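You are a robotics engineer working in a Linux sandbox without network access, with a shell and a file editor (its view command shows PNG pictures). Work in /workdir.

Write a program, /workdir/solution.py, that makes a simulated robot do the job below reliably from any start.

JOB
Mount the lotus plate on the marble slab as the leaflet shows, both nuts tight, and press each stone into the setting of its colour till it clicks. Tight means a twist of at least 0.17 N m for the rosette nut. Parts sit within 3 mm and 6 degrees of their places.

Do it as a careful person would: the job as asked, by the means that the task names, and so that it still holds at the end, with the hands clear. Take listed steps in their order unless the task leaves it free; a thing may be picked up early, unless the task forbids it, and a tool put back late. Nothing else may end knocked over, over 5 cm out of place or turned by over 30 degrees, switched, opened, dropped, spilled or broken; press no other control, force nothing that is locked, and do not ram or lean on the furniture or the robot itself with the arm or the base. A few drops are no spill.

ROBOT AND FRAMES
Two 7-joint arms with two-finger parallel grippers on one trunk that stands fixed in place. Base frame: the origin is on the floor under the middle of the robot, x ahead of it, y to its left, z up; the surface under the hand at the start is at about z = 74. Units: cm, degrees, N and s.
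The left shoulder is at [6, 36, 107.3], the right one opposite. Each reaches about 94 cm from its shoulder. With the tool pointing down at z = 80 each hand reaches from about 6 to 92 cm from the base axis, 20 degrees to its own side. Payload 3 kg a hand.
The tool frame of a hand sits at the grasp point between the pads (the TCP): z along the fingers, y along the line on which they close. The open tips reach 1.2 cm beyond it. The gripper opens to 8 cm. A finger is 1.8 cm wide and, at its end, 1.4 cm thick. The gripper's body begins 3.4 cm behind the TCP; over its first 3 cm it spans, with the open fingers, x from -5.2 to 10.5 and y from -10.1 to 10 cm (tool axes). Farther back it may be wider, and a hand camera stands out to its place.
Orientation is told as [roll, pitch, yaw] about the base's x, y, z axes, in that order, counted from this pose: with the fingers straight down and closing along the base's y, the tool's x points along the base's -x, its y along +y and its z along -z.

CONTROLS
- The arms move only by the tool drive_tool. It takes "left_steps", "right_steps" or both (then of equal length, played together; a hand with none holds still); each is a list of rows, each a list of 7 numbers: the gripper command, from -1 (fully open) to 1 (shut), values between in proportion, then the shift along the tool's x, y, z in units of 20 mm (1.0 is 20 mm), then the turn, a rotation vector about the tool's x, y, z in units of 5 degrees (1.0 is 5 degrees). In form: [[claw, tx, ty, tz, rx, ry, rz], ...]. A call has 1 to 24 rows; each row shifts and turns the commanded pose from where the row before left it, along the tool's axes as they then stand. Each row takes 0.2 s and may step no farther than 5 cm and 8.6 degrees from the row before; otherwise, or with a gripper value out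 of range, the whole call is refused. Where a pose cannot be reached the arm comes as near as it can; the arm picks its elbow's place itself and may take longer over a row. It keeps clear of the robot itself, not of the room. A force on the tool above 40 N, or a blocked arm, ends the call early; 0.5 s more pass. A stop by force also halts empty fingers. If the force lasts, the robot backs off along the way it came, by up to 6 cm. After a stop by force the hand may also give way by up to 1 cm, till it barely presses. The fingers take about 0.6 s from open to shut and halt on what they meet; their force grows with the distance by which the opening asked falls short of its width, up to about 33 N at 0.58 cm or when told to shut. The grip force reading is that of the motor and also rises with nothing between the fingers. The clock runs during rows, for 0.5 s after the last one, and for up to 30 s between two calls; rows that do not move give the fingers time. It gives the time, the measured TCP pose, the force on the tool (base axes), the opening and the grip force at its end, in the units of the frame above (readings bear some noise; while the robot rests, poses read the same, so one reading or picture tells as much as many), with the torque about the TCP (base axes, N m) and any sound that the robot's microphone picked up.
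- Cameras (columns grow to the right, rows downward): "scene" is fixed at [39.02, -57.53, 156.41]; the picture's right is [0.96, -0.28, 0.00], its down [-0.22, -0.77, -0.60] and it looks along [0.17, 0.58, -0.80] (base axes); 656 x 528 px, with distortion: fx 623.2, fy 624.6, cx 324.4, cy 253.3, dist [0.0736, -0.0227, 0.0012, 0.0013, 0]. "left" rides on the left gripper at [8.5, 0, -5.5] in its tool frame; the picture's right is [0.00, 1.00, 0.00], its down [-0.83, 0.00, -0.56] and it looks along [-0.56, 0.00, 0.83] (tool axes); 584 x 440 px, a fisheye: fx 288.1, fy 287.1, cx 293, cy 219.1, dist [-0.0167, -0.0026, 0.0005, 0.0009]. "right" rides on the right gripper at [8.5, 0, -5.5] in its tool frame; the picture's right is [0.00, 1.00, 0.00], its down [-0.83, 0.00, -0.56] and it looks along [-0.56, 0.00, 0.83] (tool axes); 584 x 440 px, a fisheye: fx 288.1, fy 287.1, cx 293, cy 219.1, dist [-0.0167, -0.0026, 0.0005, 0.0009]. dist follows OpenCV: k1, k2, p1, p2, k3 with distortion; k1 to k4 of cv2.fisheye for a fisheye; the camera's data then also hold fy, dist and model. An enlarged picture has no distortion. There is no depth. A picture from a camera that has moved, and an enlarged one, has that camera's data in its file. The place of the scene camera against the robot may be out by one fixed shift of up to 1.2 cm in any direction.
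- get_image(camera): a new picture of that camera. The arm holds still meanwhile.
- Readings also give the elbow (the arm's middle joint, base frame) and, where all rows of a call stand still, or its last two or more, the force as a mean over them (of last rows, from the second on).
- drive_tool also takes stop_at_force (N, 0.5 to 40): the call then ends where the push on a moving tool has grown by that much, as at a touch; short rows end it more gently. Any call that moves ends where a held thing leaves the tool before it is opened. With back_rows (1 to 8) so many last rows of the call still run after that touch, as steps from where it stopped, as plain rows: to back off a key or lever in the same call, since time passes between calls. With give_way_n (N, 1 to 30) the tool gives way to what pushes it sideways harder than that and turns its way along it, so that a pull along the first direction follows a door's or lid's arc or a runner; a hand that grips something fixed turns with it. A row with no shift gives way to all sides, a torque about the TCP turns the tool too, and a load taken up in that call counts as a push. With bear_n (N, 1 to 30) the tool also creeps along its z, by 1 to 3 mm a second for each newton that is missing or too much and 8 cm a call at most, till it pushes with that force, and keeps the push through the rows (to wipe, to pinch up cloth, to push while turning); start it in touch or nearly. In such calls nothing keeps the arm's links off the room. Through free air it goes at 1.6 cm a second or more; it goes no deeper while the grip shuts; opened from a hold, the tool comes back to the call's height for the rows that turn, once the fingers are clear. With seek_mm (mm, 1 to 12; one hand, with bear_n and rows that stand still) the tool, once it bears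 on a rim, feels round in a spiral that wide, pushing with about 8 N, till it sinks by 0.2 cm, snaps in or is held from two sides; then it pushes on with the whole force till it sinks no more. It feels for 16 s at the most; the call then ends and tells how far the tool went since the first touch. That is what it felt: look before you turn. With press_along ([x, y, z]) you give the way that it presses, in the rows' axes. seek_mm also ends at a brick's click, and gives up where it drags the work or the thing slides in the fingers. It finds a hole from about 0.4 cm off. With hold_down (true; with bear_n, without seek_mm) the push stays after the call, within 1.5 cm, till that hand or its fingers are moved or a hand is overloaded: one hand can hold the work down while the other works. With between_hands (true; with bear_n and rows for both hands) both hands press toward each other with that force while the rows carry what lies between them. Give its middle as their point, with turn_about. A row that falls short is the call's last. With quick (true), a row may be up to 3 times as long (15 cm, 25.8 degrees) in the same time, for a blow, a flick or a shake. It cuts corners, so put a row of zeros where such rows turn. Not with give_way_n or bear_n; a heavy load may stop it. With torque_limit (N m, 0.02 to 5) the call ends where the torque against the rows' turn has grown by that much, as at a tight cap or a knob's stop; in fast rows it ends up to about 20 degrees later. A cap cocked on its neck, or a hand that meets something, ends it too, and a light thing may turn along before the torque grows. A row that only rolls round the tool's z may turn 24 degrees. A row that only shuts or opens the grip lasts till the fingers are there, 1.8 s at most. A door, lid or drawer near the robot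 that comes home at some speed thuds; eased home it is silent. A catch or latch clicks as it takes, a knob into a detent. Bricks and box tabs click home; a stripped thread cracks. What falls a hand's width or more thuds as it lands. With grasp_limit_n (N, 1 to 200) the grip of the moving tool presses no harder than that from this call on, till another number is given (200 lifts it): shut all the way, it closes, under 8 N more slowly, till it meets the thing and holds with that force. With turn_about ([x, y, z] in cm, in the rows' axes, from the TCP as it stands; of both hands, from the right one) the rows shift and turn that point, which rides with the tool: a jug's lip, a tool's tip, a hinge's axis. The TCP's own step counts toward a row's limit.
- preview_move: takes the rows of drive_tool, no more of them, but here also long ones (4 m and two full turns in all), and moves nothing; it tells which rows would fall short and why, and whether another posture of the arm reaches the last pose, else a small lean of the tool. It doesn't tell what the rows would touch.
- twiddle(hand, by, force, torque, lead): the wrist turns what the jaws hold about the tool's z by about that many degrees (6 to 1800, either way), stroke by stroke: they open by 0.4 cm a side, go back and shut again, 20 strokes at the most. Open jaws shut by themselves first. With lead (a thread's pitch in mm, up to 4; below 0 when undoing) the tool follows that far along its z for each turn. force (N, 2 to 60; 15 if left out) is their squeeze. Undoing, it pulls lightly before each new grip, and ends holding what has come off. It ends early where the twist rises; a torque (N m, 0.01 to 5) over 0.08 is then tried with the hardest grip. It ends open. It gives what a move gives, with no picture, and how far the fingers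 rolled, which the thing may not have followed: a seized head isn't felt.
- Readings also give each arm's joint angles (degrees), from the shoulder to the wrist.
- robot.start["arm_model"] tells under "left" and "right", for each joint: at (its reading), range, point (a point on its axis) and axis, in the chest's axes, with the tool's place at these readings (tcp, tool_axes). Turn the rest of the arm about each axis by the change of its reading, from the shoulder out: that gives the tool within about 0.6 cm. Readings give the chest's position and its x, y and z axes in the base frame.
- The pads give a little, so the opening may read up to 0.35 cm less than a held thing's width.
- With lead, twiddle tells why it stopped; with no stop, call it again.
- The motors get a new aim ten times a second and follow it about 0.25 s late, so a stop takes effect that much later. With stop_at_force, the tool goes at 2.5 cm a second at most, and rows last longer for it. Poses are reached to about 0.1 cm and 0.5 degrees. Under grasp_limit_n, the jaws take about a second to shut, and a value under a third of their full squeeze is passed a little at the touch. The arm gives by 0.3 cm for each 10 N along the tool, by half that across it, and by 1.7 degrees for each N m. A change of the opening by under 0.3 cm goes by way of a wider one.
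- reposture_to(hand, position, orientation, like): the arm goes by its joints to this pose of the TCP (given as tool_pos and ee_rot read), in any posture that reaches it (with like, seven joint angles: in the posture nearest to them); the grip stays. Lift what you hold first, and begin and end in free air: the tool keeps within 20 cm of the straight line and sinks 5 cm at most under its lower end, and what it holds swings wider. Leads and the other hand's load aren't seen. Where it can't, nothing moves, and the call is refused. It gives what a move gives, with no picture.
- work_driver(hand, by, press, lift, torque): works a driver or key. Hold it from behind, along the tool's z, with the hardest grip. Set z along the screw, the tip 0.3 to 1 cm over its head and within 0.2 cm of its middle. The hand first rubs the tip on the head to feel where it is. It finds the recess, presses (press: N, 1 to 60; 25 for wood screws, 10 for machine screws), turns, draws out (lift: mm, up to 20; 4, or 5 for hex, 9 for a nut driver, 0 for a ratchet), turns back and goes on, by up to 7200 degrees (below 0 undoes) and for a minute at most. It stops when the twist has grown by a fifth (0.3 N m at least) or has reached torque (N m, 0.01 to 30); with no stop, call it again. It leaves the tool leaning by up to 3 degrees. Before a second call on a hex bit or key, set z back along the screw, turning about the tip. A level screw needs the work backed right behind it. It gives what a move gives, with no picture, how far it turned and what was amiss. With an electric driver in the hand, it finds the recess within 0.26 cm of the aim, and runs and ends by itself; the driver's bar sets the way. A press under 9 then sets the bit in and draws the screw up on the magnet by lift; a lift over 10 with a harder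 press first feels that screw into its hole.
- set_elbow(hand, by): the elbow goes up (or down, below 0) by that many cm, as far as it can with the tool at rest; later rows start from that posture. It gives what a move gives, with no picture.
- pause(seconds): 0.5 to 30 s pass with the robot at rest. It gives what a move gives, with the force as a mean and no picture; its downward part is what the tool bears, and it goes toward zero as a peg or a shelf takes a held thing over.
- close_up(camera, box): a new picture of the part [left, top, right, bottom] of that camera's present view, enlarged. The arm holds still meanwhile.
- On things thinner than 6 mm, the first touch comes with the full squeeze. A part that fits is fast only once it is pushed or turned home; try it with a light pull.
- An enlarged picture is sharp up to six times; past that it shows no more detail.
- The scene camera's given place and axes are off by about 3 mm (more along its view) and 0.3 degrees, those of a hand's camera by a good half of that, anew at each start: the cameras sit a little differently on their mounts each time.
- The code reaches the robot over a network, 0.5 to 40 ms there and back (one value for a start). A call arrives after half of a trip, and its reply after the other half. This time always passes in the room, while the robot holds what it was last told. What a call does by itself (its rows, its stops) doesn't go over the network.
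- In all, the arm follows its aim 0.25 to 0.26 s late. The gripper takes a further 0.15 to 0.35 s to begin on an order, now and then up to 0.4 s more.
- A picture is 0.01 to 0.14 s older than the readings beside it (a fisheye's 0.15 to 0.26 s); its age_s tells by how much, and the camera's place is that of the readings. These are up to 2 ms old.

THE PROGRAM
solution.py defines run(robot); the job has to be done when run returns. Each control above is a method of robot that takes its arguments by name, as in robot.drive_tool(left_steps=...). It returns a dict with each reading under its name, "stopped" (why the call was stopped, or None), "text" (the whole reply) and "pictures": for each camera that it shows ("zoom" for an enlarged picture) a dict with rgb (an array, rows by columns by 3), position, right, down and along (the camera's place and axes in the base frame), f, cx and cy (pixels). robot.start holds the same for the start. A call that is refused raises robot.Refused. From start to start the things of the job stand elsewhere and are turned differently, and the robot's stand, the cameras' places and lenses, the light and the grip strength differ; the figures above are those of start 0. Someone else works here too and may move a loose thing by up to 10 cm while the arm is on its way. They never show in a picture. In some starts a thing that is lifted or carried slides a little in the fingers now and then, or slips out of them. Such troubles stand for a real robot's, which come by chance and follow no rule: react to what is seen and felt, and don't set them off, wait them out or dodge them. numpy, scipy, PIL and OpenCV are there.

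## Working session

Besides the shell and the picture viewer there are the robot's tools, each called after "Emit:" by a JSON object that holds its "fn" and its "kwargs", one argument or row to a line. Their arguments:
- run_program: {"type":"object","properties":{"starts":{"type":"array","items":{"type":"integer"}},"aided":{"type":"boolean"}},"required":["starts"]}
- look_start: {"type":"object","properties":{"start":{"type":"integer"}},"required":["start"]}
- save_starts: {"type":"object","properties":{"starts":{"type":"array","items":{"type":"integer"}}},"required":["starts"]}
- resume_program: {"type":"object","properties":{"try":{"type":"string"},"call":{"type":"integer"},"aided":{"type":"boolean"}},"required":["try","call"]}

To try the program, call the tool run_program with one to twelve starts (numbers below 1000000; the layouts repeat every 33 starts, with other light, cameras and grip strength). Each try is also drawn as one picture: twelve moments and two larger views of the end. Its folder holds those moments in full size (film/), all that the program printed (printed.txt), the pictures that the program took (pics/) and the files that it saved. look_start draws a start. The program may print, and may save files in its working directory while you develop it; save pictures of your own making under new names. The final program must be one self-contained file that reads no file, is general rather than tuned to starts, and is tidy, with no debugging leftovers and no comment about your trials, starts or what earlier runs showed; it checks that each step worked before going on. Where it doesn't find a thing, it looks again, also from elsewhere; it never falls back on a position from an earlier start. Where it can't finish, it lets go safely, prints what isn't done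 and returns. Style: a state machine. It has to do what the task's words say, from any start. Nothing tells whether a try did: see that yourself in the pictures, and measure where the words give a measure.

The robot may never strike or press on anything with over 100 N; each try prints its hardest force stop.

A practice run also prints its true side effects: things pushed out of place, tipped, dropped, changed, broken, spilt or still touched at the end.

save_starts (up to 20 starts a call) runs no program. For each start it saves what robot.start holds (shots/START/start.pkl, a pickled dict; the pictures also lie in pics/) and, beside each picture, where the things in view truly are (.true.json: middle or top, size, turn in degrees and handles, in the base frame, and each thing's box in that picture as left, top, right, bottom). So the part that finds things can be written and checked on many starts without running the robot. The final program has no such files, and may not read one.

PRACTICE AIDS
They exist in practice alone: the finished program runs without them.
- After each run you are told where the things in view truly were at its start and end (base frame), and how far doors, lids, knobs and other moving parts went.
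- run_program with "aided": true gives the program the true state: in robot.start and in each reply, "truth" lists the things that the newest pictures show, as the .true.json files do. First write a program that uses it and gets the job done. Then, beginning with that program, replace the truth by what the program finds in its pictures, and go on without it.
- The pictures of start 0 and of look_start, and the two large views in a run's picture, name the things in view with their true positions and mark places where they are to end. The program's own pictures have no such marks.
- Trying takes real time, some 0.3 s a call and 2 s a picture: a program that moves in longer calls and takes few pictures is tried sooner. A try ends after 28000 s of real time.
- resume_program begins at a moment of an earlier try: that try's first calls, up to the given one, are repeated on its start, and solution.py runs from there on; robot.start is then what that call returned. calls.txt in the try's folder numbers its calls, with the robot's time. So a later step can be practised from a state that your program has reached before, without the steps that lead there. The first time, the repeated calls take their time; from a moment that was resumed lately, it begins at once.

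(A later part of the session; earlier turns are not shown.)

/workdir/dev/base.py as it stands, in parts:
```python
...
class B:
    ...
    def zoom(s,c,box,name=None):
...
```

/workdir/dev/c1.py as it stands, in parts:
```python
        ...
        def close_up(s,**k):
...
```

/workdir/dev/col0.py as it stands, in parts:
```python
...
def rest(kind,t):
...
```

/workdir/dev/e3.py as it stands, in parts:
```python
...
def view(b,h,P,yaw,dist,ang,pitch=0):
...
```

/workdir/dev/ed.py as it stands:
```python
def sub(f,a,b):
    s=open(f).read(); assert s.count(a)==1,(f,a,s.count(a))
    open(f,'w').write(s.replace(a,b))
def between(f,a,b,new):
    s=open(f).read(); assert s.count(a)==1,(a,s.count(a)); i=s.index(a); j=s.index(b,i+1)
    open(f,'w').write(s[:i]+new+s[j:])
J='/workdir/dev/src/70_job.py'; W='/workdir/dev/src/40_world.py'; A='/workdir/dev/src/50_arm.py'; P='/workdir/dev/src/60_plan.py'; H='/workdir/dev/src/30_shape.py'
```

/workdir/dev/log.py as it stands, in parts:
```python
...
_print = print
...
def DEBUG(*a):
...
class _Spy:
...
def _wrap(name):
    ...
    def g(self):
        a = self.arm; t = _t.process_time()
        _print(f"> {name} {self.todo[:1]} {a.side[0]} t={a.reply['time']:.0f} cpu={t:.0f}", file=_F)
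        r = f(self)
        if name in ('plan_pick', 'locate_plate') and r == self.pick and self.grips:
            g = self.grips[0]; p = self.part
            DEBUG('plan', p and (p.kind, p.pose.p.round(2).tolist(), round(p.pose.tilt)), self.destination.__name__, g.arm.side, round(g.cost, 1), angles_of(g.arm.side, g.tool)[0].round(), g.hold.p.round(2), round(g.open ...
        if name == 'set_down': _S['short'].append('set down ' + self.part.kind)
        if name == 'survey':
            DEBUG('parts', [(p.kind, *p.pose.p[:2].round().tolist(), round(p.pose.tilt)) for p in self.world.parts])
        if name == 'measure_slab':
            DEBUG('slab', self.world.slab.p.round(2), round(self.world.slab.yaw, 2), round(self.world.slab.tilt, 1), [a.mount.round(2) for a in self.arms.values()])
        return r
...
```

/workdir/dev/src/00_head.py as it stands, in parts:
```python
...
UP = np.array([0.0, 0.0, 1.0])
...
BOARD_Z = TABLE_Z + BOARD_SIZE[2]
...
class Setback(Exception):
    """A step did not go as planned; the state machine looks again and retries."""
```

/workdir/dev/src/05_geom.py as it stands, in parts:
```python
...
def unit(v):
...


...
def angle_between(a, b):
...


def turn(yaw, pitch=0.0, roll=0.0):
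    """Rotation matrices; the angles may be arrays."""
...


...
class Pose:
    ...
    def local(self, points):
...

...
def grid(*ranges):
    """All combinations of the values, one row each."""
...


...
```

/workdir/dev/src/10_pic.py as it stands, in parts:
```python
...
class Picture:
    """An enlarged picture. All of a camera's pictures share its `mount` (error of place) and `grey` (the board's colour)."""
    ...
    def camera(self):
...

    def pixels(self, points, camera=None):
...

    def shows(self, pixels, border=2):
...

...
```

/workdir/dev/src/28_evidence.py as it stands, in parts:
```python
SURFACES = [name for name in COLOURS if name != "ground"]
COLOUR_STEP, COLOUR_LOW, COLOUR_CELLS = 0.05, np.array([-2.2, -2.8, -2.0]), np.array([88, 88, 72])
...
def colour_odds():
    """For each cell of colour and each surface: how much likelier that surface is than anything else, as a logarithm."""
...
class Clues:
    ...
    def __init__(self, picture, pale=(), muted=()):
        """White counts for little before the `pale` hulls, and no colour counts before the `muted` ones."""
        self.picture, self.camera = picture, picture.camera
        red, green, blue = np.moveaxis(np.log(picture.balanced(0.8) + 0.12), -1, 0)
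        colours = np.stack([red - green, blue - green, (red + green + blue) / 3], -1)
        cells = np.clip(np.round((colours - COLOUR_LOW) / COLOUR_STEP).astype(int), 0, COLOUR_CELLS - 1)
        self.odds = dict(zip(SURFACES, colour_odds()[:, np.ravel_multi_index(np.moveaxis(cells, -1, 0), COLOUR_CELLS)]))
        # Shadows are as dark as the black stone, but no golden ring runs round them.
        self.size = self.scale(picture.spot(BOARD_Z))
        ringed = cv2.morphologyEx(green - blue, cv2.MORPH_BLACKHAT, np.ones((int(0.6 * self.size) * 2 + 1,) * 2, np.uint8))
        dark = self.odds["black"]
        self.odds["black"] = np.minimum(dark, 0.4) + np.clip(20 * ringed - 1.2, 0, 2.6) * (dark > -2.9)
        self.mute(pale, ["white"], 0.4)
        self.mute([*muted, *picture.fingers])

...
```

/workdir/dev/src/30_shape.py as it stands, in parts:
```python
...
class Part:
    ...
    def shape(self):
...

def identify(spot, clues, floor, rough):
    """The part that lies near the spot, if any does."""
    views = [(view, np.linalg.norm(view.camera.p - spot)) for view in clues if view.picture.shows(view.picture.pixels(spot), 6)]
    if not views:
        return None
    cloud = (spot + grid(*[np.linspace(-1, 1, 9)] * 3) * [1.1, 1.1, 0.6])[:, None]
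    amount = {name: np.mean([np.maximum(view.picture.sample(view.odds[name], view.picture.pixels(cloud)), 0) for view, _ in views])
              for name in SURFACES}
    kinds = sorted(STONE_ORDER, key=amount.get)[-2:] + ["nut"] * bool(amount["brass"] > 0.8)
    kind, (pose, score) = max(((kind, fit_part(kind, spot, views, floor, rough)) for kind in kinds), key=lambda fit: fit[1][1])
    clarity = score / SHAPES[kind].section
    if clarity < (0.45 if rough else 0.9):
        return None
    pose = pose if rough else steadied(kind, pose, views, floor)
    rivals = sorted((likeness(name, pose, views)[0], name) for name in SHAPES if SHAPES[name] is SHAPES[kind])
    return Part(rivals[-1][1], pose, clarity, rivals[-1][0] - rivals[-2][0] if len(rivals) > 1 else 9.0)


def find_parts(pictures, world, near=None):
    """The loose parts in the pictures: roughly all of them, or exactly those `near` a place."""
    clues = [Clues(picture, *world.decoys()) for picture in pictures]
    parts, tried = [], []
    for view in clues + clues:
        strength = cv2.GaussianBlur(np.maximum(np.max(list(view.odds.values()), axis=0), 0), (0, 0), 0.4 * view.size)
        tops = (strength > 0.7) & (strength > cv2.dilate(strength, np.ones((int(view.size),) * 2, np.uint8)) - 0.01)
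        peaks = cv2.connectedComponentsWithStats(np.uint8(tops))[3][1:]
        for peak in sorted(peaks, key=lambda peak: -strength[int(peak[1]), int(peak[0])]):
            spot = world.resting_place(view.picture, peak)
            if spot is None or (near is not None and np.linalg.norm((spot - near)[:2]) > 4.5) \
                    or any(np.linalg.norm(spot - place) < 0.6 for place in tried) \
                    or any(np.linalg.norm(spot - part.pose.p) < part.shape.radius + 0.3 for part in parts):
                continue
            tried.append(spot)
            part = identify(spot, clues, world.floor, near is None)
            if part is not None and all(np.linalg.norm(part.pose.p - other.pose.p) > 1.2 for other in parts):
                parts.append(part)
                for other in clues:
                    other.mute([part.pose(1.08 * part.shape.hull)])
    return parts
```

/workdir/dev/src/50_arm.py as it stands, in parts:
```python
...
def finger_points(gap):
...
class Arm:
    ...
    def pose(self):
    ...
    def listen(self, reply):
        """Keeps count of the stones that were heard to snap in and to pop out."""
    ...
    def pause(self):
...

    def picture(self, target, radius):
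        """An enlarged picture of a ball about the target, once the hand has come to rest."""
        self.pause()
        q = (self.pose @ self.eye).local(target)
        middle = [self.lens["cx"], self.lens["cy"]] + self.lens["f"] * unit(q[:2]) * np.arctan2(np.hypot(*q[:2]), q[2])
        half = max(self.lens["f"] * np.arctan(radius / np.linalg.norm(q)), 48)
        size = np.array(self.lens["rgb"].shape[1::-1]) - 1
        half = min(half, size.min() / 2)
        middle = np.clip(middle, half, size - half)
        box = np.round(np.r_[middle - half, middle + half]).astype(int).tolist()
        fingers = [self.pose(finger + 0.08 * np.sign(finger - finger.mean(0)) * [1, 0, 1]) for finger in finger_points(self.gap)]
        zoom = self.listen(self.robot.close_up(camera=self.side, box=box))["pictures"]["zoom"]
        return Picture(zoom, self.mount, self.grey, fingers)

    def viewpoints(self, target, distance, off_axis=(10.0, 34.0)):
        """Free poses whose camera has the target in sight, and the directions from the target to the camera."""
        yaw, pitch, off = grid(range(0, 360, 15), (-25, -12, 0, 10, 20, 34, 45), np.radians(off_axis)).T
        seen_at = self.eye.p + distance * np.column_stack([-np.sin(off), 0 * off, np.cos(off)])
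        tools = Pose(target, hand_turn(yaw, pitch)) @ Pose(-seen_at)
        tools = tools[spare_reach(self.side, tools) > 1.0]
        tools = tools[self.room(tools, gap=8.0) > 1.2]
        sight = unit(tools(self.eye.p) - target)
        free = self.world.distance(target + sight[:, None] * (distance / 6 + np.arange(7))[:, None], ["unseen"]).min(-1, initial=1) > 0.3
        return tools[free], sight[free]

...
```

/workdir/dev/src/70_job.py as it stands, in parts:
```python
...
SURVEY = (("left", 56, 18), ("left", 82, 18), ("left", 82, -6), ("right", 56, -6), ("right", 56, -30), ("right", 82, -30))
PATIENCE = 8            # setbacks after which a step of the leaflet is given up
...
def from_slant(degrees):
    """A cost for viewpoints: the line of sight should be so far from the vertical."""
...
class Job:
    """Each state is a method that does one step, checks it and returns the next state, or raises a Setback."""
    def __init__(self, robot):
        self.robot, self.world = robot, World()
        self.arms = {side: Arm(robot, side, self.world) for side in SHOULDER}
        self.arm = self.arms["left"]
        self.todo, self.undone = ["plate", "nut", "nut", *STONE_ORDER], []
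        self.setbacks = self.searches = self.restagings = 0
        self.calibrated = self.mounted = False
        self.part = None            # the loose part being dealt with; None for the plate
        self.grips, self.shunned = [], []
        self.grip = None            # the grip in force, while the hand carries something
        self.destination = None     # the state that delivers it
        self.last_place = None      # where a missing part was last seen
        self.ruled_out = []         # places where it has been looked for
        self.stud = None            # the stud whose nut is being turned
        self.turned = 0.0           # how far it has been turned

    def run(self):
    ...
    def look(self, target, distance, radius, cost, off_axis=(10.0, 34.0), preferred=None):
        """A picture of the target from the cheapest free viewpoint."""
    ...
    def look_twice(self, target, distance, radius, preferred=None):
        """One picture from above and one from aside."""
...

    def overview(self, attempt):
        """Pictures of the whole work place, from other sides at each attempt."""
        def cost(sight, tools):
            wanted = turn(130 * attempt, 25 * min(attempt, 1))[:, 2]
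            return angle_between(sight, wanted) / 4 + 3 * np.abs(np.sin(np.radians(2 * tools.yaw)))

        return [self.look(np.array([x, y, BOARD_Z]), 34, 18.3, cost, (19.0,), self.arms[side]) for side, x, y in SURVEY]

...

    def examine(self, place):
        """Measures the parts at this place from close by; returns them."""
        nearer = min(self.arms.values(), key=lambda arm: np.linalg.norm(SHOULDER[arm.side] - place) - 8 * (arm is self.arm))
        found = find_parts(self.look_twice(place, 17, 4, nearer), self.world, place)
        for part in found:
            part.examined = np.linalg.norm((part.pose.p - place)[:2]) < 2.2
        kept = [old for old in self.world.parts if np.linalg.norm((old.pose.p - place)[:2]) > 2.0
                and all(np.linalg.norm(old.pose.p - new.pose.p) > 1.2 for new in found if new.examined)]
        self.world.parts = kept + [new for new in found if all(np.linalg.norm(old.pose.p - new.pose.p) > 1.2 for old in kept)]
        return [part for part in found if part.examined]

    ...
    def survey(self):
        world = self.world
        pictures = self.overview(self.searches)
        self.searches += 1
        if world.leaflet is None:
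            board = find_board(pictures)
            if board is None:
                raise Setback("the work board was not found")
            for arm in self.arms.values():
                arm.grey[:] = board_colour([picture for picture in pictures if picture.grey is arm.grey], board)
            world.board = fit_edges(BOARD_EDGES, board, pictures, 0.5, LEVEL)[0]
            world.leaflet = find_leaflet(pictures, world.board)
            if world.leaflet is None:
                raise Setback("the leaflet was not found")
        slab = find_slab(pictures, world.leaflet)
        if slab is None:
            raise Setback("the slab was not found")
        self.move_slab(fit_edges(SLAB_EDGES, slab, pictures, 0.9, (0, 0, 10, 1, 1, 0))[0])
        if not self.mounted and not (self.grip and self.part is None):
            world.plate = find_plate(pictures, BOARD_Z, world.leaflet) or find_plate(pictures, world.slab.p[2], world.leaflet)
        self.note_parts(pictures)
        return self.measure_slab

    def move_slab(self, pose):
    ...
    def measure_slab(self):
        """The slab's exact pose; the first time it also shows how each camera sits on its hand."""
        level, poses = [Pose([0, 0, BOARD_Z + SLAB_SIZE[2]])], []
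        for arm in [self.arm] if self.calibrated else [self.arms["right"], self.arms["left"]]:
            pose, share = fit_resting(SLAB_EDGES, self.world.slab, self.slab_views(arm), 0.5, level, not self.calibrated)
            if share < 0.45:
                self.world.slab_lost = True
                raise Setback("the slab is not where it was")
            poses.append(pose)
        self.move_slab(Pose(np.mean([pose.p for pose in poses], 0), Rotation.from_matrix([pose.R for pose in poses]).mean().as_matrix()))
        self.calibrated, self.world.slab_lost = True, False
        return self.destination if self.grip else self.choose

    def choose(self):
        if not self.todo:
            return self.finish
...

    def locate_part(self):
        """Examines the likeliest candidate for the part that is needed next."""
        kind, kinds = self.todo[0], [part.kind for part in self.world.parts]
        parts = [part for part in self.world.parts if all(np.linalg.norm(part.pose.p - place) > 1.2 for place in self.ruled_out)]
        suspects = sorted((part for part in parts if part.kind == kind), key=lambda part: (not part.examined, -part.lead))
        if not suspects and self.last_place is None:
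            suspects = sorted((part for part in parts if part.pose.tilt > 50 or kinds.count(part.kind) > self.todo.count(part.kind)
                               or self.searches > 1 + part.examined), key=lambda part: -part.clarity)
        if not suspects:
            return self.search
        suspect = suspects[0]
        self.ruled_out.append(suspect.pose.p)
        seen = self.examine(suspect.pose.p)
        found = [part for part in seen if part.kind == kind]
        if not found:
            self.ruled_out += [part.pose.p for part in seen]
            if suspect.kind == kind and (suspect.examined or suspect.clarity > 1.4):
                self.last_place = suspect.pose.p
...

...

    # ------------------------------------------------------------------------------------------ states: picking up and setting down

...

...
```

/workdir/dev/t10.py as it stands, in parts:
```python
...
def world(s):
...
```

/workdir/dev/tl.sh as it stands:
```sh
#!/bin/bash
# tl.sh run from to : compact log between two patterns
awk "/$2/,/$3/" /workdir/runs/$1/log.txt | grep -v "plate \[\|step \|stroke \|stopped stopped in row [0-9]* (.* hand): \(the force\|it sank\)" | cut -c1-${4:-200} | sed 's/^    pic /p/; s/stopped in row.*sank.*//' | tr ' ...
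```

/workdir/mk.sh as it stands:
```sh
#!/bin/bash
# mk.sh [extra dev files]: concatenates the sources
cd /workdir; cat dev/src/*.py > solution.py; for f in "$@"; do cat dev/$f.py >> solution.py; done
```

View /workdir/view/a.png

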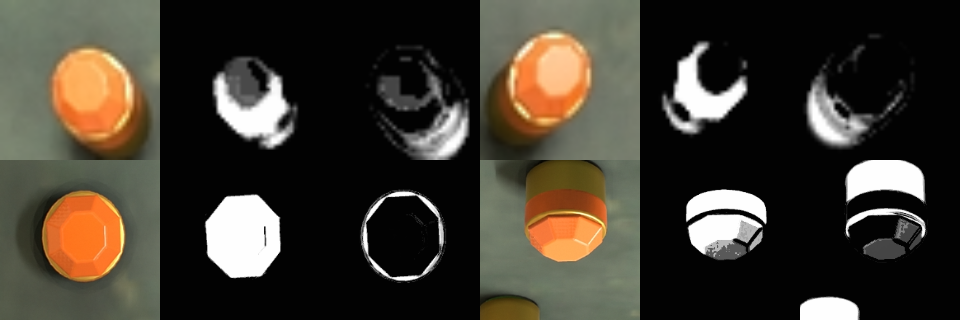

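```bash
cd /workdir/dev; free -m | head -2; cat /sys/fs/cgroup/memory.max 2>/dev/null; python3 - <<'E'
from ed import *
C='/workdir/dev/src/28_evidence.py'
sub(C,'''        self.odds = dict(zip(SURFACES, colour_odds()[:, np.ravel_multi_index(np.moveaxis(cells, -1, 0), COLOUR_CELLS)]))
''','''        odds = colour_odds()[:, np.ravel_multi_index(np.moveaxis(cells, -1, 0), COLOUR_CELLS)]
        glare = picture.rgb.max(-1) > 248
        odds[:, glare] = np.maximum(odds[:, glare], -0.4)
        self.odds = dict(zip(SURFACES, odds))
''')
between(A,'    def picture(self, target, radius):','    def viewpoints(','''    def zoom(self, middle, half):
        """An enlarged picture of a square in the camera's view."""
        box = np.round(np.r_[middle - half, middle + half]).astype(int).tolist()
        fingers = [self.pose(finger + 0.08 * np.sign(finger - finger.mean(0)) * [1, 0, 1]) for finger in finger_points(self.gap)]
        return Picture(self.listen(self.robot.close_up(camera=self.side, box=box))["pictures"]["zoom"], self.mount, self.grey, fingers)

    def square(self, target, radius):
        """The middle and half the side of the square in which the camera sees a ball about the target."""
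        q = (self.pose @ self.eye).local(target)
        middle = [self.lens["cx"], self.lens["cy"]] + self.lens["f"] * unit(q[:2]) * np.arctan2(np.hypot(*q[:2]), q[2])
        size = np.array(self.lens["rgb"].shape[1::-1]) - 1
        half = np.clip(self.lens["f"] * np.arctan(radius / np.linalg.norm(q)), 48, size.min() / 2)
        return np.clip(middle, half, size - half), half

    def picture(self, target, radius):
        """A picture of a ball about the target, once the hand has come to rest."""
        self.pause()
        return self.zoom(*self.square(target, radius))

    def tiles(self, target, radius):
        """The same view in four sharper pictures."""
        middle, half = self.square(target, radius)
        return [self.zoom(middle + 0.44 * half * corner, 0.56 * half) for corner in grid((-1, 1), (-1, 1))]

''')
between(J,'    def overview(self, attempt):','    def examine(','''    def overview(self):
        """Wide and sharp pictures of the whole work place, from other sides at each search."""
        def cost(sight, tools):
            wanted = turn(130 * self.searches, 25 * min(self.searches, 1))[:, 2]
            return angle_between(sight, wanted) / 4 + 3 * np.abs(np.sin(np.radians(2 * tools.yaw)))

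        wide, sharp = [], []
        for side, *place in SURVEY:
            wide.append(self.look(np.r_[place, BOARD_Z], 34, 18.3, cost, (19.0,), self.arms[side]))
            sharp += self.arm.tiles(np.r_[place, BOARD_Z], 18.3)
        self.searches += 1
        return wide, sharp

    def note_parts(self, pictures):
        found, self.blobs = find_parts(pictures, self.world)
        known = self.world.parts
        known += [part for part in found if all(np.linalg.norm(part.pose.p - other.pose.p) > 1.2 for other in known)]

''')
sub(J,'found = find_parts(self.look_twice(place, 17, 4, nearer), self.world, place)','found = find_parts(self.look_twice(place, 17, 4, nearer), self.world, place)[0]')
sub(J,'''        pictures = self.overview(self.searches)
        self.searches += 1
''','''        pictures, self.unread = self.overview()
''')
sub(J,'''        self.note_parts(pictures)
        return self.measure_slab
''','''        return self.measure_slab
''')
sub(J,'''        self.calibrated, self.world.slab_lost = True, False
''','''        self.calibrated, self.world.slab_lost = True, False
        if self.unread:
            self.note_parts(self.unread)
            self.unread = []
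''')
sub(J,'''        self.ruled_out = []         # places where it has been looked for
''','''        self.ruled_out = []         # places where it has been looked for
        self.blobs = []             # places where something was seen but not recognised
        self.unread = []            # pictures that wait till the cameras are calibrated
''')
between(J,'    def locate_part(self):','    # ------------------------------------------------------------------------------------------ states: picking','''    def likely_places(self, kind):
        """Where a part of this kind may be, the likeliest first; the longer the search, the more is doubted."""
        parts = sorted(self.world.parts, key=lambda part: (not part.examined, -part.lead))
        places = [part.pose.p for part in parts if part.kind == kind]
        if self.last_place is None:
            kinds = [part.kind for part in parts]
            places += [part.pose.p for part in sorted(parts, key=lambda part: -part.clarity)
                       if part.pose.tilt > 50 or kinds.count(part.kind) > self.todo.count(part.kind) or self.searches > 1 + part.examined]
            places += self.blobs[:8] if self.searches > 1 else []
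        return [place for place in places if all(np.linalg.norm(place - other) > 1.2 for other in self.ruled_out)]

    def locate_part(self):
        """Examines the likeliest place for the part that is needed next."""
        kind = self.todo[0]
        places = self.likely_places(kind)
        if not places:
            return self.search
        place = places[0]
        expected = any(part.pose.p is place and part.kind == kind and part.clarity > 1.2 for part in self.world.parts)
        self.ruled_out.append(place)
        seen = self.examine(place)
        found = [part for part in seen if part.kind == kind]
        if not found:
            self.ruled_out += [part.pose.p for part in seen]
            self.last_place = place if expected else self.last_place
            return self.locate_part
        self.part, self.ruled_out = max(found, key=lambda part: part.clarity), []
        return self.plan_pick

    def search(self):
        """Looks for a missing part: first round its last place, then everywhere."""
        self.ruled_out = []
        if self.last_place is not None:
            place, self.last_place, pictures = self.last_place * [1, 1, 0] + BOARD_Z * UP, None, []
            for slant in (0, 30):
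                self.look(place, 28, 15, from_slant(slant))
                pictures += self.arm.tiles(place, 15)
            self.note_parts(pictures)
        elif self.searches > 3:
            self.setbacks = PATIENCE
            raise Setback("it was not found")
        else:
            self.note_parts(self.overview()[1])
        return self.locate_part

''')
sub(H,'''    views = [(view, np.linalg.norm(view.camera.p - spot)) for view in clues if view.picture.shows(view.picture.pixels(spot), 6)]
''','''    views = [(view, np.linalg.norm(view.camera.p - spot)) for view in clues
             if view.picture.shows(view.picture.pixels(spot), view.size if rough else 6)]
''')
sub(H,'''    """The loose parts in the pictures: roughly all of them, or exactly those `near` a place."""''','''    """The loose parts in the pictures, roughly all or exactly those `near` a place; and where else there may be one."""''')
sub(H,'parts, tried = [], []','parts, tried = [], {}')
sub(H,'for place in tried) \\','for place in tried.values()) \\')
sub(H,'            tried.append(spot)\n','            tried[strength[int(peak[1]), int(peak[0])], len(tried)] = spot\n')
sub(H,'''    return parts
''','''    blobs = [tried[key] for key in sorted(tried, reverse=True)]
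    return parts, [spot for spot in blobs if all(np.linalg.norm(spot - part.pose.p) > 2.0 for part in parts)]
''')
sub('log.py',"if name == 'survey':\n            DEBUG('parts', [(p.kind, *p.pose.p[:2].round().tolist(), round(p.pose.tilt)) for p in self.world.parts])","if name in ('measure_slab', 'search'):\n            DEBUG('parts', [(p.kind, *p.pose.p[:2].round().tolist(), round(p.pose.tilt), round(float(p.clarity), 1)) for p in self.world.parts], 'blobs', [b[:2].round().tolist() for b in self.blobs])")
E
sed -n '/^class Pose/,/def inverse/p' src/05_geom.py
cat > exp_survey.py <<'E'

def run(robot):
    job = Job(_Spy(robot)); job.survey(); job.measure_slab()
    _print(f"cpu {_t.process_time():.0f}", ' '.join(f"{p.kind[:3]}{p.clarity:.1f}" for p in job.world.parts), 'blobs', len(job.blobs))
E
cd ..; ./mk.sh log exp_survey; python3 -c "import solution"; rm -f log.txt
```

```text
               total        used        free      shared  buff/cache   available
Mem:            3987         258        3820          13          63        3728
class Pose:
    """A place and a set of axes, or a stack of them."""

    def __init__(self, p=(0, 0, 0), R=np.eye(3)):
        p, R = np.array(p, float), np.array(R, float)
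        stack = np.broadcast_shapes(p.shape[:-1], R.shape[:-2])
        self.p, self.R = (np.broadcast_to(p, stack + (3,)), np.broadcast_to(R, stack + (3, 3))) if stack else (p, R)

    def __matmul__(self, other):
        return Pose(self.p + (self.R @ other.p[..., None])[..., 0], self.R @ other.R)

    def __getitem__(self, index):
        return Pose(self.p[index], self.R[index])

    def __call__(self, points):
        """Points of this frame, told in the outer frame."""
        points = np.asarray(points, float)
        return points @ self.R.swapaxes(-1, -2) + (self.p[:, None] if self.p.ndim > points.ndim - 1 > 0 else self.p)

    def local(self, points):
        return (np.asarray(points, float) - self.p) @ self.R

    def inverse(self):
```

```bash
cd /workdir; sed -i "s/len(job.blobs))/len(job.blobs), __import__('resource').getrusage(0).ru_maxrss>>10)/" dev/exp_survey.py; ./mk.sh log exp_survey; tail -3 solution.py
```

```text
def run(robot):
    job = Job(_Spy(robot)); job.survey(); job.measure_slab()
    _print(f"cpu {_t.process_time():.0f}", ' '.join(f"{p.kind[:3]}{p.clarity:.1f}" for p in job.world.parts), 'blobs', len(job.blobs), __import__('resource').getrusage(0).ru_maxrss>>10)
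```

Emit:
{"fn": "run_program", "kwargs": {
  "starts": [107,37,50,62,42],
  "aided": true
}}

```text
start 107: the program ran to its end; ended at 97 s after 89 calls; force stops 0; side effects: none; picture: runs/028_start107/film.png
truly, at the start (base frame, cm): marble slab middle [76.0, 0.0, 77.0], turned -90.0 degrees; lotus plate middle [80.5, 22.8, 76.0], turned 0.0 degrees; rosette nut middle [65.1, 17.4, 76.1], turned -9.0 degrees; rosette nut middle [57.5, -10.6, 74.9], turned -77.0 degrees; white stone middle [92.6, -21.1, 76.0], turned -161.0 degrees; purple stone middle [73.6, -18.8, 76.0], turned 171.0 degrees; orange stone middle [61.2, -19.2, 76.0], turned -76.0 degrees; teal stone middle [57.9, -19.9, 74.8], turned 31.0 degrees; pink stone middle [91.3, -11.3, 76.0], turned -71.0 degrees; green stone middle [88.2, -26.2, 76.0], turned -17.0 degrees; black stone middle [66.7, -22.9, 76.0], turned -166.0 degrees; red stone middle [67.7, -14.9, 76.5], turned 171.0 degrees; blue stone middle [59.0, -15.7, 74.8], turned 110.0 degrees; yellow stone middle [63.4, 2.6, 76.0], turned -128.0 degrees; folded blue t-shirt middle [79.5, -48.6, 76.9], turned -90.0 degrees; folded blue t-shirt middle [80.9, -48.4, 74.9], turned -91.0 degrees
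truly, at the end (base frame, cm): marble slab middle [76.0, 0.0, 77.0], turned -90.0 degrees; lotus plate middle [80.5, 22.8, 76.0], turned 0.0 degrees; rosette nut middle [65.1, 17.4, 76.1], turned -9.0 degrees; rosette nut middle [57.5, -10.6, 74.9], turned -77.0 degrees; white stone middle [92.6, -21.1, 76.0], turned -161.0 degrees; purple stone middle [73.6, -18.8, 76.0], turned 171.0 degrees; orange stone middle [61.2, -19.2, 76.0], turned -76.0 degrees; teal stone middle [57.9, -19.9, 74.8], turned 31.0 degrees; pink stone middle [91.3, -11.3, 76.0], turned -71.0 degrees; green stone middle [88.2, -26.2, 76.0], turned -17.0 degrees; black stone middle [66.7, -22.9, 76.0], turned -166.0 degrees; red stone middle [67.7, -14.9, 76.5], turned 171.0 degrees; blue stone middle [59.0, -15.7, 74.8], turned 110.0 degrees; yellow stone middle [63.4, 2.6, 76.0], turned -128.0 degrees; grey work board middle [77.0, 0.0, 74.6], turned -90.0 degrees; plaque leaflet middle [106.3, -3.2, 87.3], turned -91.0 degrees
cpu 39 nut2.8 yel3.0 bla0.6 pin2.3 whi2.6 gre3.0 red2.2 pur1.8 bla1.3 nut3.2 tea1.8 ora2.7 blu1.7 blobs 22 700

start 37: the program ran to its end; ended at 104 s after 89 calls; force stops 0; side effects: none; picture: runs/028_start37/film.png
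truly, at the start (base frame, cm): marble slab middle [71.0, -5.0, 77.0], turned -90.0 degrees; lotus plate middle [75.5, 17.8, 76.0], turned 0.0 degrees; rosette nut middle [54.7, -6.8, 75.4], turned -127.0 degrees; rosette nut middle [56.4, -13.1, 76.1], turned -146.0 degrees; white stone middle [54.0, -19.1, 74.8], turned -46.0 degrees; purple stone middle [62.9, -20.1, 76.0], turned -11.0 degrees; orange stone middle [87.3, -15.4, 76.0], turned -92.0 degrees; teal stone middle [87.4, -21.1, 76.0], turned 41.0 degrees; pink stone middle [51.3, -25.6, 74.8], turned -92.0 degrees; green stone middle [73.0, -33.8, 76.0], turned -121.0 degrees; black stone middle [49.5, -9.5, 74.8], turned -121.0 degrees; red stone middle [84.2, 0.8, 76.5], turned 9.0 degrees; blue stone middle [79.4, -31.9, 76.0], turned -142.0 degrees; yellow stone middle [73.7, -22.6, 76.0], turned 41.0 degrees; blue work t-shirt middle [69.9, 39.1, 79.0]; grey work board middle [72.0, -5.0, 74.6], turned -90.0 degrees
truly, at the end (base frame, cm): marble slab middle [71.0, -5.0, 77.0], turned -90.0 degrees; lotus plate middle [75.5, 17.8, 76.0], turned 0.0 degrees; rosette nut middle [54.7, -6.8, 75.4], turned -127.0 degrees; rosette nut middle [56.4, -13.1, 76.1], turned -146.0 degrees; white stone middle [54.0, -19.1, 74.8], turned -46.0 degrees; purple stone middle [62.9, -20.1, 76.0], turned -11.0 degrees; orange stone middle [87.3, -15.4, 76.0], turned -92.0 degrees; teal stone middle [87.4, -21.1, 76.0], turned 41.0 degrees; pink stone middle [51.3, -25.6, 74.8], turned -92.0 degrees; green stone middle [73.0, -33.8, 76.0], turned -121.0 degrees; black stone middle [49.5, -9.5, 74.8], turned -121.0 degrees; red stone middle [84.2, 0.8, 76.5], turned 9.0 degrees; blue stone middle [79.4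, -31.9, 76.0], turned -142.0 degrees; yellow stone middle [73.7, -22.6, 76.0], turned 41.0 degrees; grey work board middle [72.0, -5.0, 74.6], turned -90.0 degrees; plaque leaflet middle [101.9, -6.6, 87.3], turned -91.0 degrees
cpu 45 nut2.9 bla0.7 whi0.5 bla0.5 red2.3 bla0.7 ora2.8 tea2.0 yel3.2 pur1.9 nut2.7 pin3.3 whi2.4 bla1.6 gre2.6 blu2.1 blobs 14 701

start 50: the program ran to its end; ended at 96 s after 88 calls; force stops 0; side effects: none; picture: runs/028_start50/film.png
truly, at the start (base frame, cm): marble slab middle [60.9, -0.6, 77.0], turned -80.0 degrees; lotus plate middle [70.5, 22.8, 76.0], turned 0.0 degrees; rosette nut middle [47.6, 27.1, 74.9], turned 128.0 degrees; rosette nut middle [49.6, 18.7, 75.4], turned 105.0 degrees; white stone middle [77.7, -25.1, 76.0], turned 99.0 degrees; purple stone middle [53.5, -22.7, 76.0], turned 86.0 degrees; orange stone middle [44.9, -10.1, 74.8], turned -119.0 degrees; teal stone middle [84.5, -1.4, 74.8], turned -90.0 degrees; pink stone middle [81.6, -16.0, 76.0], turned -129.0 degrees; green stone middle [59.1, -27.1, 76.0], turned 9.0 degrees; black stone middle [66.6, -23.8, 76.0], turned -142.0 degrees; red stone middle [61.4, -20.6, 76.5], turned 78.0 degrees; blue stone middle [49.0, -25.4, 74.8], turned -128.0 degrees; yellow stone middle [75.7, -10.3, 76.0], turned 67.0 degrees; grey work board middle [67.0, 0.0, 74.6], turned -90.0 degrees; blue work t-shirt middle [64.9, 44.1, 79.0]
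truly, at the end (base frame, cm): marble slab middle [60.9, -0.6, 77.0], turned -80.0 degrees; lotus plate middle [70.5, 22.8, 76.0], turned 0.0 degrees; rosette nut middle [47.6, 27.1, 74.9], turned 128.0 degrees; rosette nut middle [49.6, 18.7, 75.4], turned 105.0 degrees; white stone middle [77.7, -25.1, 76.0], turned 99.0 degrees; purple stone middle [53.5, -22.7, 76.0], turned 86.0 degrees; orange stone middle [44.9, -10.1, 74.8], turned -119.0 degrees; teal stone middle [84.5, -1.4, 74.8], turned -90.0 degrees; pink stone middle [81.6, -16.0, 76.0], turned -129.0 degrees; green stone middle [59.1, -27.1, 76.0], turned 9.0 degrees; black stone middle [66.6, -23.8, 76.0], turned -142.0 degrees; red stone middle [61.4, -20.6, 76.5], turned 78.0 degrees; blue stone middle [49.0, -25.4, 74.8], turned -128.0 degrees; yellow stone middle [75.7, -10.3, 76.0], turned 67.0 degrees; grey work board middle [67.0, 0.0, 74.6], turned -90.0 degrees; plaque leaflet middle [96.0, 8.0, 87.3], turned -89.0 degrees
cpu 44 nut3.0 nut3.1 bla1.2 tea3.5 pin1.9 yel3.0 whi2.5 bla1.3 pur2.1 blu1.8 ora2.6 red2.1 gre2.5 blobs 37 696

start 62: the program ran to its end; ended at 95 s after 88 calls; force stops 0; side effects: none; picture: runs/028_start62/film.png
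truly, at the start (base frame, cm): marble slab middle [66.0, 0.0, 77.0], turned -90.0 degrees; lotus plate middle [70.5, 22.8, 76.0], turned 0.0 degrees; rosette nut middle [46.4, 22.7, 74.9], turned -126.0 degrees; rosette nut middle [47.6, -8.6, 74.9], turned 102.0 degrees; white stone middle [75.2, -20.1, 76.0], turned 119.0 degrees; purple stone middle [51.3, -24.3, 76.0], turned 167.0 degrees; orange stone middle [45.2, -16.7, 74.8], turned 25.0 degrees; teal stone middle [80.8, -21.4, 76.0], turned 44.0 degrees; pink stone middle [46.2, -2.7, 74.8], turned 176.0 degrees; green stone middle [46.6, -10.4, 74.8], turned 113.0 degrees; black stone middle [81.5, -6.0, 76.0], turned 180.0 degrees; red stone middle [52.1, 3.3, 76.5], turned 164.0 degrees; blue stone middle [76.5, -28.2, 76.0], turned 109.0 degrees; yellow stone middle [80.5, 9.8, 76.0], turned -124.0 degrees; grey work board middle [67.0, 0.0, 74.6], turned -90.0 degrees; blue work t-shirt middle [64.9, 44.1, 79.0]
truly, at the end (base frame, cm): marble slab middle [66.0, 0.0, 77.0], turned -90.0 degrees; lotus plate middle [70.5, 22.8, 76.0], turned 0.0 degrees; rosette nut middle [46.4, 22.7, 74.9], turned -126.0 degrees; rosette nut middle [47.6, -8.6, 74.9], turned 102.0 degrees; white stone middle [75.2, -20.1, 76.0], turned 119.0 degrees; purple stone middle [51.3, -24.3, 76.0], turned 167.0 degrees; orange stone middle [45.2, -16.7, 74.8], turned 25.0 degrees; teal stone middle [80.8, -21.4, 76.0], turned 44.0 degrees; pink stone middle [46.2, -2.7, 74.8], turned 176.0 degrees; green stone middle [46.6, -10.4, 74.8], turned 113.0 degrees; black stone middle [81.5, -6.0, 76.0], turned 180.0 degrees; red stone middle [52.1, 3.3, 76.5], turned 164.0 degrees; blue stone middle [76.5, -28.2, 76.0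], turned 109.0 degrees; yellow stone middle [80.5, 9.8, 76.0], turned -124.0 degrees; grey work board middle [67.0, 0.0, 74.6], turned -90.0 degrees; plaque leaflet middle [95.5, 1.7, 87.3], turned -91.0 degrees
cpu 48 red2.1 pin1.8 nut2.9 bla0.7 yel2.9 bla1.8 tea1.7 whi2.2 nut2.5 gre2.7 pur2.2 ora1.3 blu2.0 blobs 35 709

start 42: the program ran to its end; ended at 102 s after 89 calls; force stops 0; side effects: none; picture: runs/028_start42/film.png
truly, at the start (base frame, cm): marble slab middle [70.3, -6.3, 77.0], turned -13.0 degrees; lotus plate middle [70.5, 17.7, 76.0], turned 0.0 degrees; rosette nut middle [56.5, 23.3, 76.1], turned 68.0 degrees; rosette nut middle [45.8, 8.4, 74.9], turned -41.0 degrees; white stone middle [65.8, -22.1, 76.0], turned 166.0 degrees; purple stone middle [77.1, -24.4, 76.0], turned 85.0 degrees; orange stone middle [46.8, -14.7, 74.8], turned 2.0 degrees; teal stone middle [49.2, 4.2, 74.8], turned 20.0 degrees; pink stone middle [76.3, -32.2, 76.0], turned -68.0 degrees; green stone middle [46.3, -19.2, 74.8], turned -65.0 degrees; black stone middle [48.6, -3.6, 74.8], turned 112.0 degrees; red stone middle [65.9, -27.2, 76.5], turned 67.0 degrees; blue stone middle [55.2, -27.7, 76.0], turned 168.0 degrees; yellow stone middle [45.9, -17.6, 74.8], turned -178.0 degrees; grey work board middle [67.0, -5.0, 74.6], turned -90.0 degrees; blue work t-shirt middle [64.9, 39.0, 79.0]
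truly, at the end (base frame, cm): marble slab middle [70.3, -6.3, 77.0], turned -13.0 degrees; lotus plate middle [70.5, 17.7, 76.0], turned 0.0 degrees; rosette nut middle [56.5, 23.3, 76.1], turned 68.0 degrees; rosette nut middle [45.8, 8.4, 74.9], turned -41.0 degrees; white stone middle [65.8, -22.1, 76.0], turned 166.0 degrees; purple stone middle [77.1, -24.4, 76.0], turned 85.0 degrees; orange stone middle [46.8, -14.7, 74.8], turned 2.0 degrees; teal stone middle [49.2, 4.2, 74.8], turned 20.0 degrees; pink stone middle [76.3, -32.2, 76.0], turned -68.0 degrees; green stone middle [46.3, -19.2, 74.8], turned -65.0 degrees; black stone middle [48.6, -3.6, 74.8], turned 112.0 degrees; red stone middle [65.9, -27.2, 76.5], turned 67.0 degrees; blue stone middle [55.2, -27.7, 76.0], turned 168.0 degrees; yellow stone middle [45.9, -17.6, 74.8], turned -178.0 degrees; grey work board middle [67.0, -5.0, 74.6], turned -90.0 degrees; plaque leaflet middle [96.6, -7.3, 87.3], turned -90.0 degrees
cpu 42 nut2.9 tea1.8 bla1.5 nut2.9 bla1.4 bla0.5 bla0.5 pur2.1 red1.7 whi2.2 yel2.9 gre3.1 blu2.0 ora2.6 pin2.2 blobs 8 710
```

```bash
cd /workdir; for s in 107 37 50 62 42; do grep "parts" runs/028_start$s/log.txt | grep -o "('\(black\|white\)[^)]*)\|blobs.*" | cut -c1-130 | tr '\n' ' '; grep "slab \[" runs/028_start$s/log.txt | cut -c1-45; done; dev/tl.sh 027_start107 'locate_part ..pink' 'locate_part ..orange' 170 2500;  dev/tl.sh 027_start107 'locate_part ..nut' 'tighten' 170 2500
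```

```text
('black', 79.0, 28.0, 86, 0.6) ('white', 93.0, -21.0, 2, 2.6) ('black', 67.0, -23.0, 2, 1.3) blobs [[71.0, 32.0], [68.0, 32.0], [65.0, 32.0], [63.0, -32.0], [38.0, -18.0], [66.0, -32.0], [75.0, 32.0], [80.0, 30.0], [64.0, - > measure_slab ['plate'] r t=33 cpu=15
    slab [76.06  0.03 77.4 ] -90.03 0.0 [arra
('black', 86.0, 16.0, 8, 0.7) ('white', 77.0, 22.0, 104, 0.5) ('black', 73.0, 20.0, 14, 0.5) ('black', 86.0, 1.0, 8, 0.7) ('white', 54.0, -19.0, 1, 2.4) ('black', 49.0, -10.0, 5, 1.6) blobs [[63.0, 27.0], [61.0, 27.0], [36.0, 13.0], [59.0, 27.0], [68.0, 27.0], [65.0, 27.0], [73.0, 17.0], [70.0, 27.0], [36.0, 11.0 > measure_slab ['plate'] r t=32 cpu=17
    slab [71.   -4.98 77.4 ] -90.03 0.0 [arra
('black', 81.0, 21.0, 4, 1.2) ('white', 78.0, -25.0, 12, 2.5) ('black', 67.0, -24.0, 1, 1.3) blobs [[69.0, 32.0], [65.0, 32.0], [67.0, 32.0], [73.0, 32.0], [71.0, 32.0], [52.0, -4.0], [70.0, -32.0], [75.0, 32.0], [64.0, -32 > measure_slab ['plate'] r t=36 cpu=17
    slab [60.93 -0.59 77.4 ] -80.19 0.0 [arra
('black', 81.0, 21.0, 5, 0.7) ('black', 81.0, -6.0, 0, 1.8) ('white', 75.0, -20.0, 0, 2.2) blobs [[93.0, -22.0], [73.0, -32.0], [68.0, 32.0], [52.0, -2.0], [65.0, 32.0], [75.0, -32.0], [73.0, 32.0], [52.0, -8.0], [70.0, - > measure_slab ['plate'] r t=35 cpu=16
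    slab [66.02 -0.04 77.4 ] -89.91 0.0 [arra
('black', 49.0, -4.0, 3, 1.5) ('black', 57.0, 25.0, 11, 1.4) ('black', 81.0, 16.0, 1, 0.5) ('black', 81.0, -10.0, 6, 0.5) ('white', 66.0, -22.0, 0, 2.2) blobs [[69.0, 22.0], [72.0, 22.0], [65.0, 27.0], [67.0, 27.0], [53.0, 27.0], [71.0, 27.0], [62.0, 16.0], [75.0, 20.0]] > measure_slab ['plate'] r t=33 cpu=17
    slab [70.31 -6.3  77.4 ] -13.29 0.0 [arra
>locate_part r t=1447;p168;p169;>plan_pick r t=1462; plan ('pink', [91.4, -11.23, 76.04], 0) set_down right 8.0 [201. 42. 0.] [-0.29 0. 1.09] 1.0 [('pink stone', [91.3, -11.3, 76.0], 0)];>pick r t=1462;pick: no way was found to grip it;>recover r t=1477;>locate_part r t=1477;p170;p171;>plan_pick r t=1498; plan ('pink', [91.39, -11.23, 76.04], 0) set_down right 13.7 [212. 42. 0.] [-0.29 0. 1.09] 1.0 [('pink stone', [91.3, -11.3, 76.0], 0)];>pick r t=1498;pick: no way was found to grip it;>recover r t=1515;>locate_part r t=1515;p172;p173;>plan_pick r t=1536; plan ('pink', [91.4, -11.22, 76.04], 0) set_down right 18.3 [197. 36. 0.] [0.1 0. 1.18] 1.0 [('pink stone', [91.3, -11.3, 76.0], 0)];>pick r t=1536;p174;>set_down r t=1564;p175; hold pink [-0.03 0. 0.04] 0.03 2.58 2.57;>locate_part r t=1575;p176;p177;>plan_pick r t=1582; plan ('pink', [57.98, -5.87, 74.83], 0) press_stone left 4.1 [-0. -6. 0.] [-0.02 0. 1.15] 1.0 [('pink stone', [57.9, -5.9, 74.8], 0)];>pick r t=1582;p178;>press_stone l t=1603;p179; hold pink [0.01 0. 0.14] 2.24 3.04 2.51;p180; heard drive_tool snap; push pink [-0.06 -0.03 -0. ] [ 0.2 -0.6 -0.9] 6;>locate_part l t=1616;

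>locate_part l t=171;p20;p21;>plan_pick l t=178; plan ('nut', [65.12, 17.41, 76.1], 0) start_nut left 2.0 [-133. 0. -0.] [0. 0. 0.86] 1.0 [('rosette nut', [65.1, 17.4, 76.1], 0)];>pick l t=178;p22;>start_nut l t=195; stopped stopped in row 10 (left hand): the held thing left the tool; the commanded pose is now the measured one;start_nut: the left hand was stopped on its way: stopped in row 10 (left hand): the held thing left the tool; the commanded pose is now the measured one;>recover l t=198;>locate_part l t=199;p23;p24;>plan_pick r t=209; plan ('nut', [57.5, -10.48, 74.91], 150) set_down right 9.7 [ 0. 24. 0.] [-0.21 0. 1.08] 1.0 [('rosette nut', [57.5, -10.6, 74.9], 151)];>pick r t=209;p25;>set_down r t=224;p26; hold nut [ 0.01 0. -0.02] -1.12 2.37 2.37;>locate_part r t=232;p27;p28;>plan_pick r t=239; plan ('nut', [53.95, -7.62, 75.22], 90) set_down right 4.7 [-1. 36. -0.] [-0.21 0. 0.86] 1.0 [('rosette nut', [53.9, -7.7, 75.2], 90)];>pick r t=239;p29;>set_down r t=257;p30; hold nut [-0.18 -0. 0.25] -0.02 2.89 2.66;>locate_part r t=266;p31;p32;>plan_pick r t=273; plan ('nut', [53.87, -7.96, 74.9], 0) start_nut right 2.0 [-0. 0. 0.] [0. 0. 0.86] 1.0 [('rosette nut', [53.8, -8.0, 74.9], 0)];>pick r t=273;p33;>start_nut r t=288;p34; hold nut [-0. -0. 0.14] -0.4 3.3 3.16;p35; nut touch [0.02 0.03 0.17] [-0.4 -1. -0.4] 216; nut seek [-0.03 0.04 0.52] [ 0.1 -0.5 0.6] ;>tighten r t=409;>locate_part r t=444;p38;p39;>locate_part r t=451;p40;p41;>locate_part r t=460;>search r t=460;p42;p43;p44;p45;p46;p47;>locate_part r t=499;p48;p49;>plan_pick l t=534; plan ('nut', [66.83, 16.21, 76.1], 0) start_nut left 2.0 [-0. 0. -0.] [0. 0. 0.86] 1.0 [('rosette nut', [66.8, 16.2, 76.1], 0)];>pick l t=534;p50;>start_nut l t=551;p51; hold nut [ 0. -0. 0.27] 2.56 3.14 2.84;p52; nut touch [-0.04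 -0. -0.1 ] [-0.6 -1.4 0.8] 216; nut seek [0.02 0.17 0.3 ] [-2.9 -0.4 6.3] None;>tighten l t=675;
```

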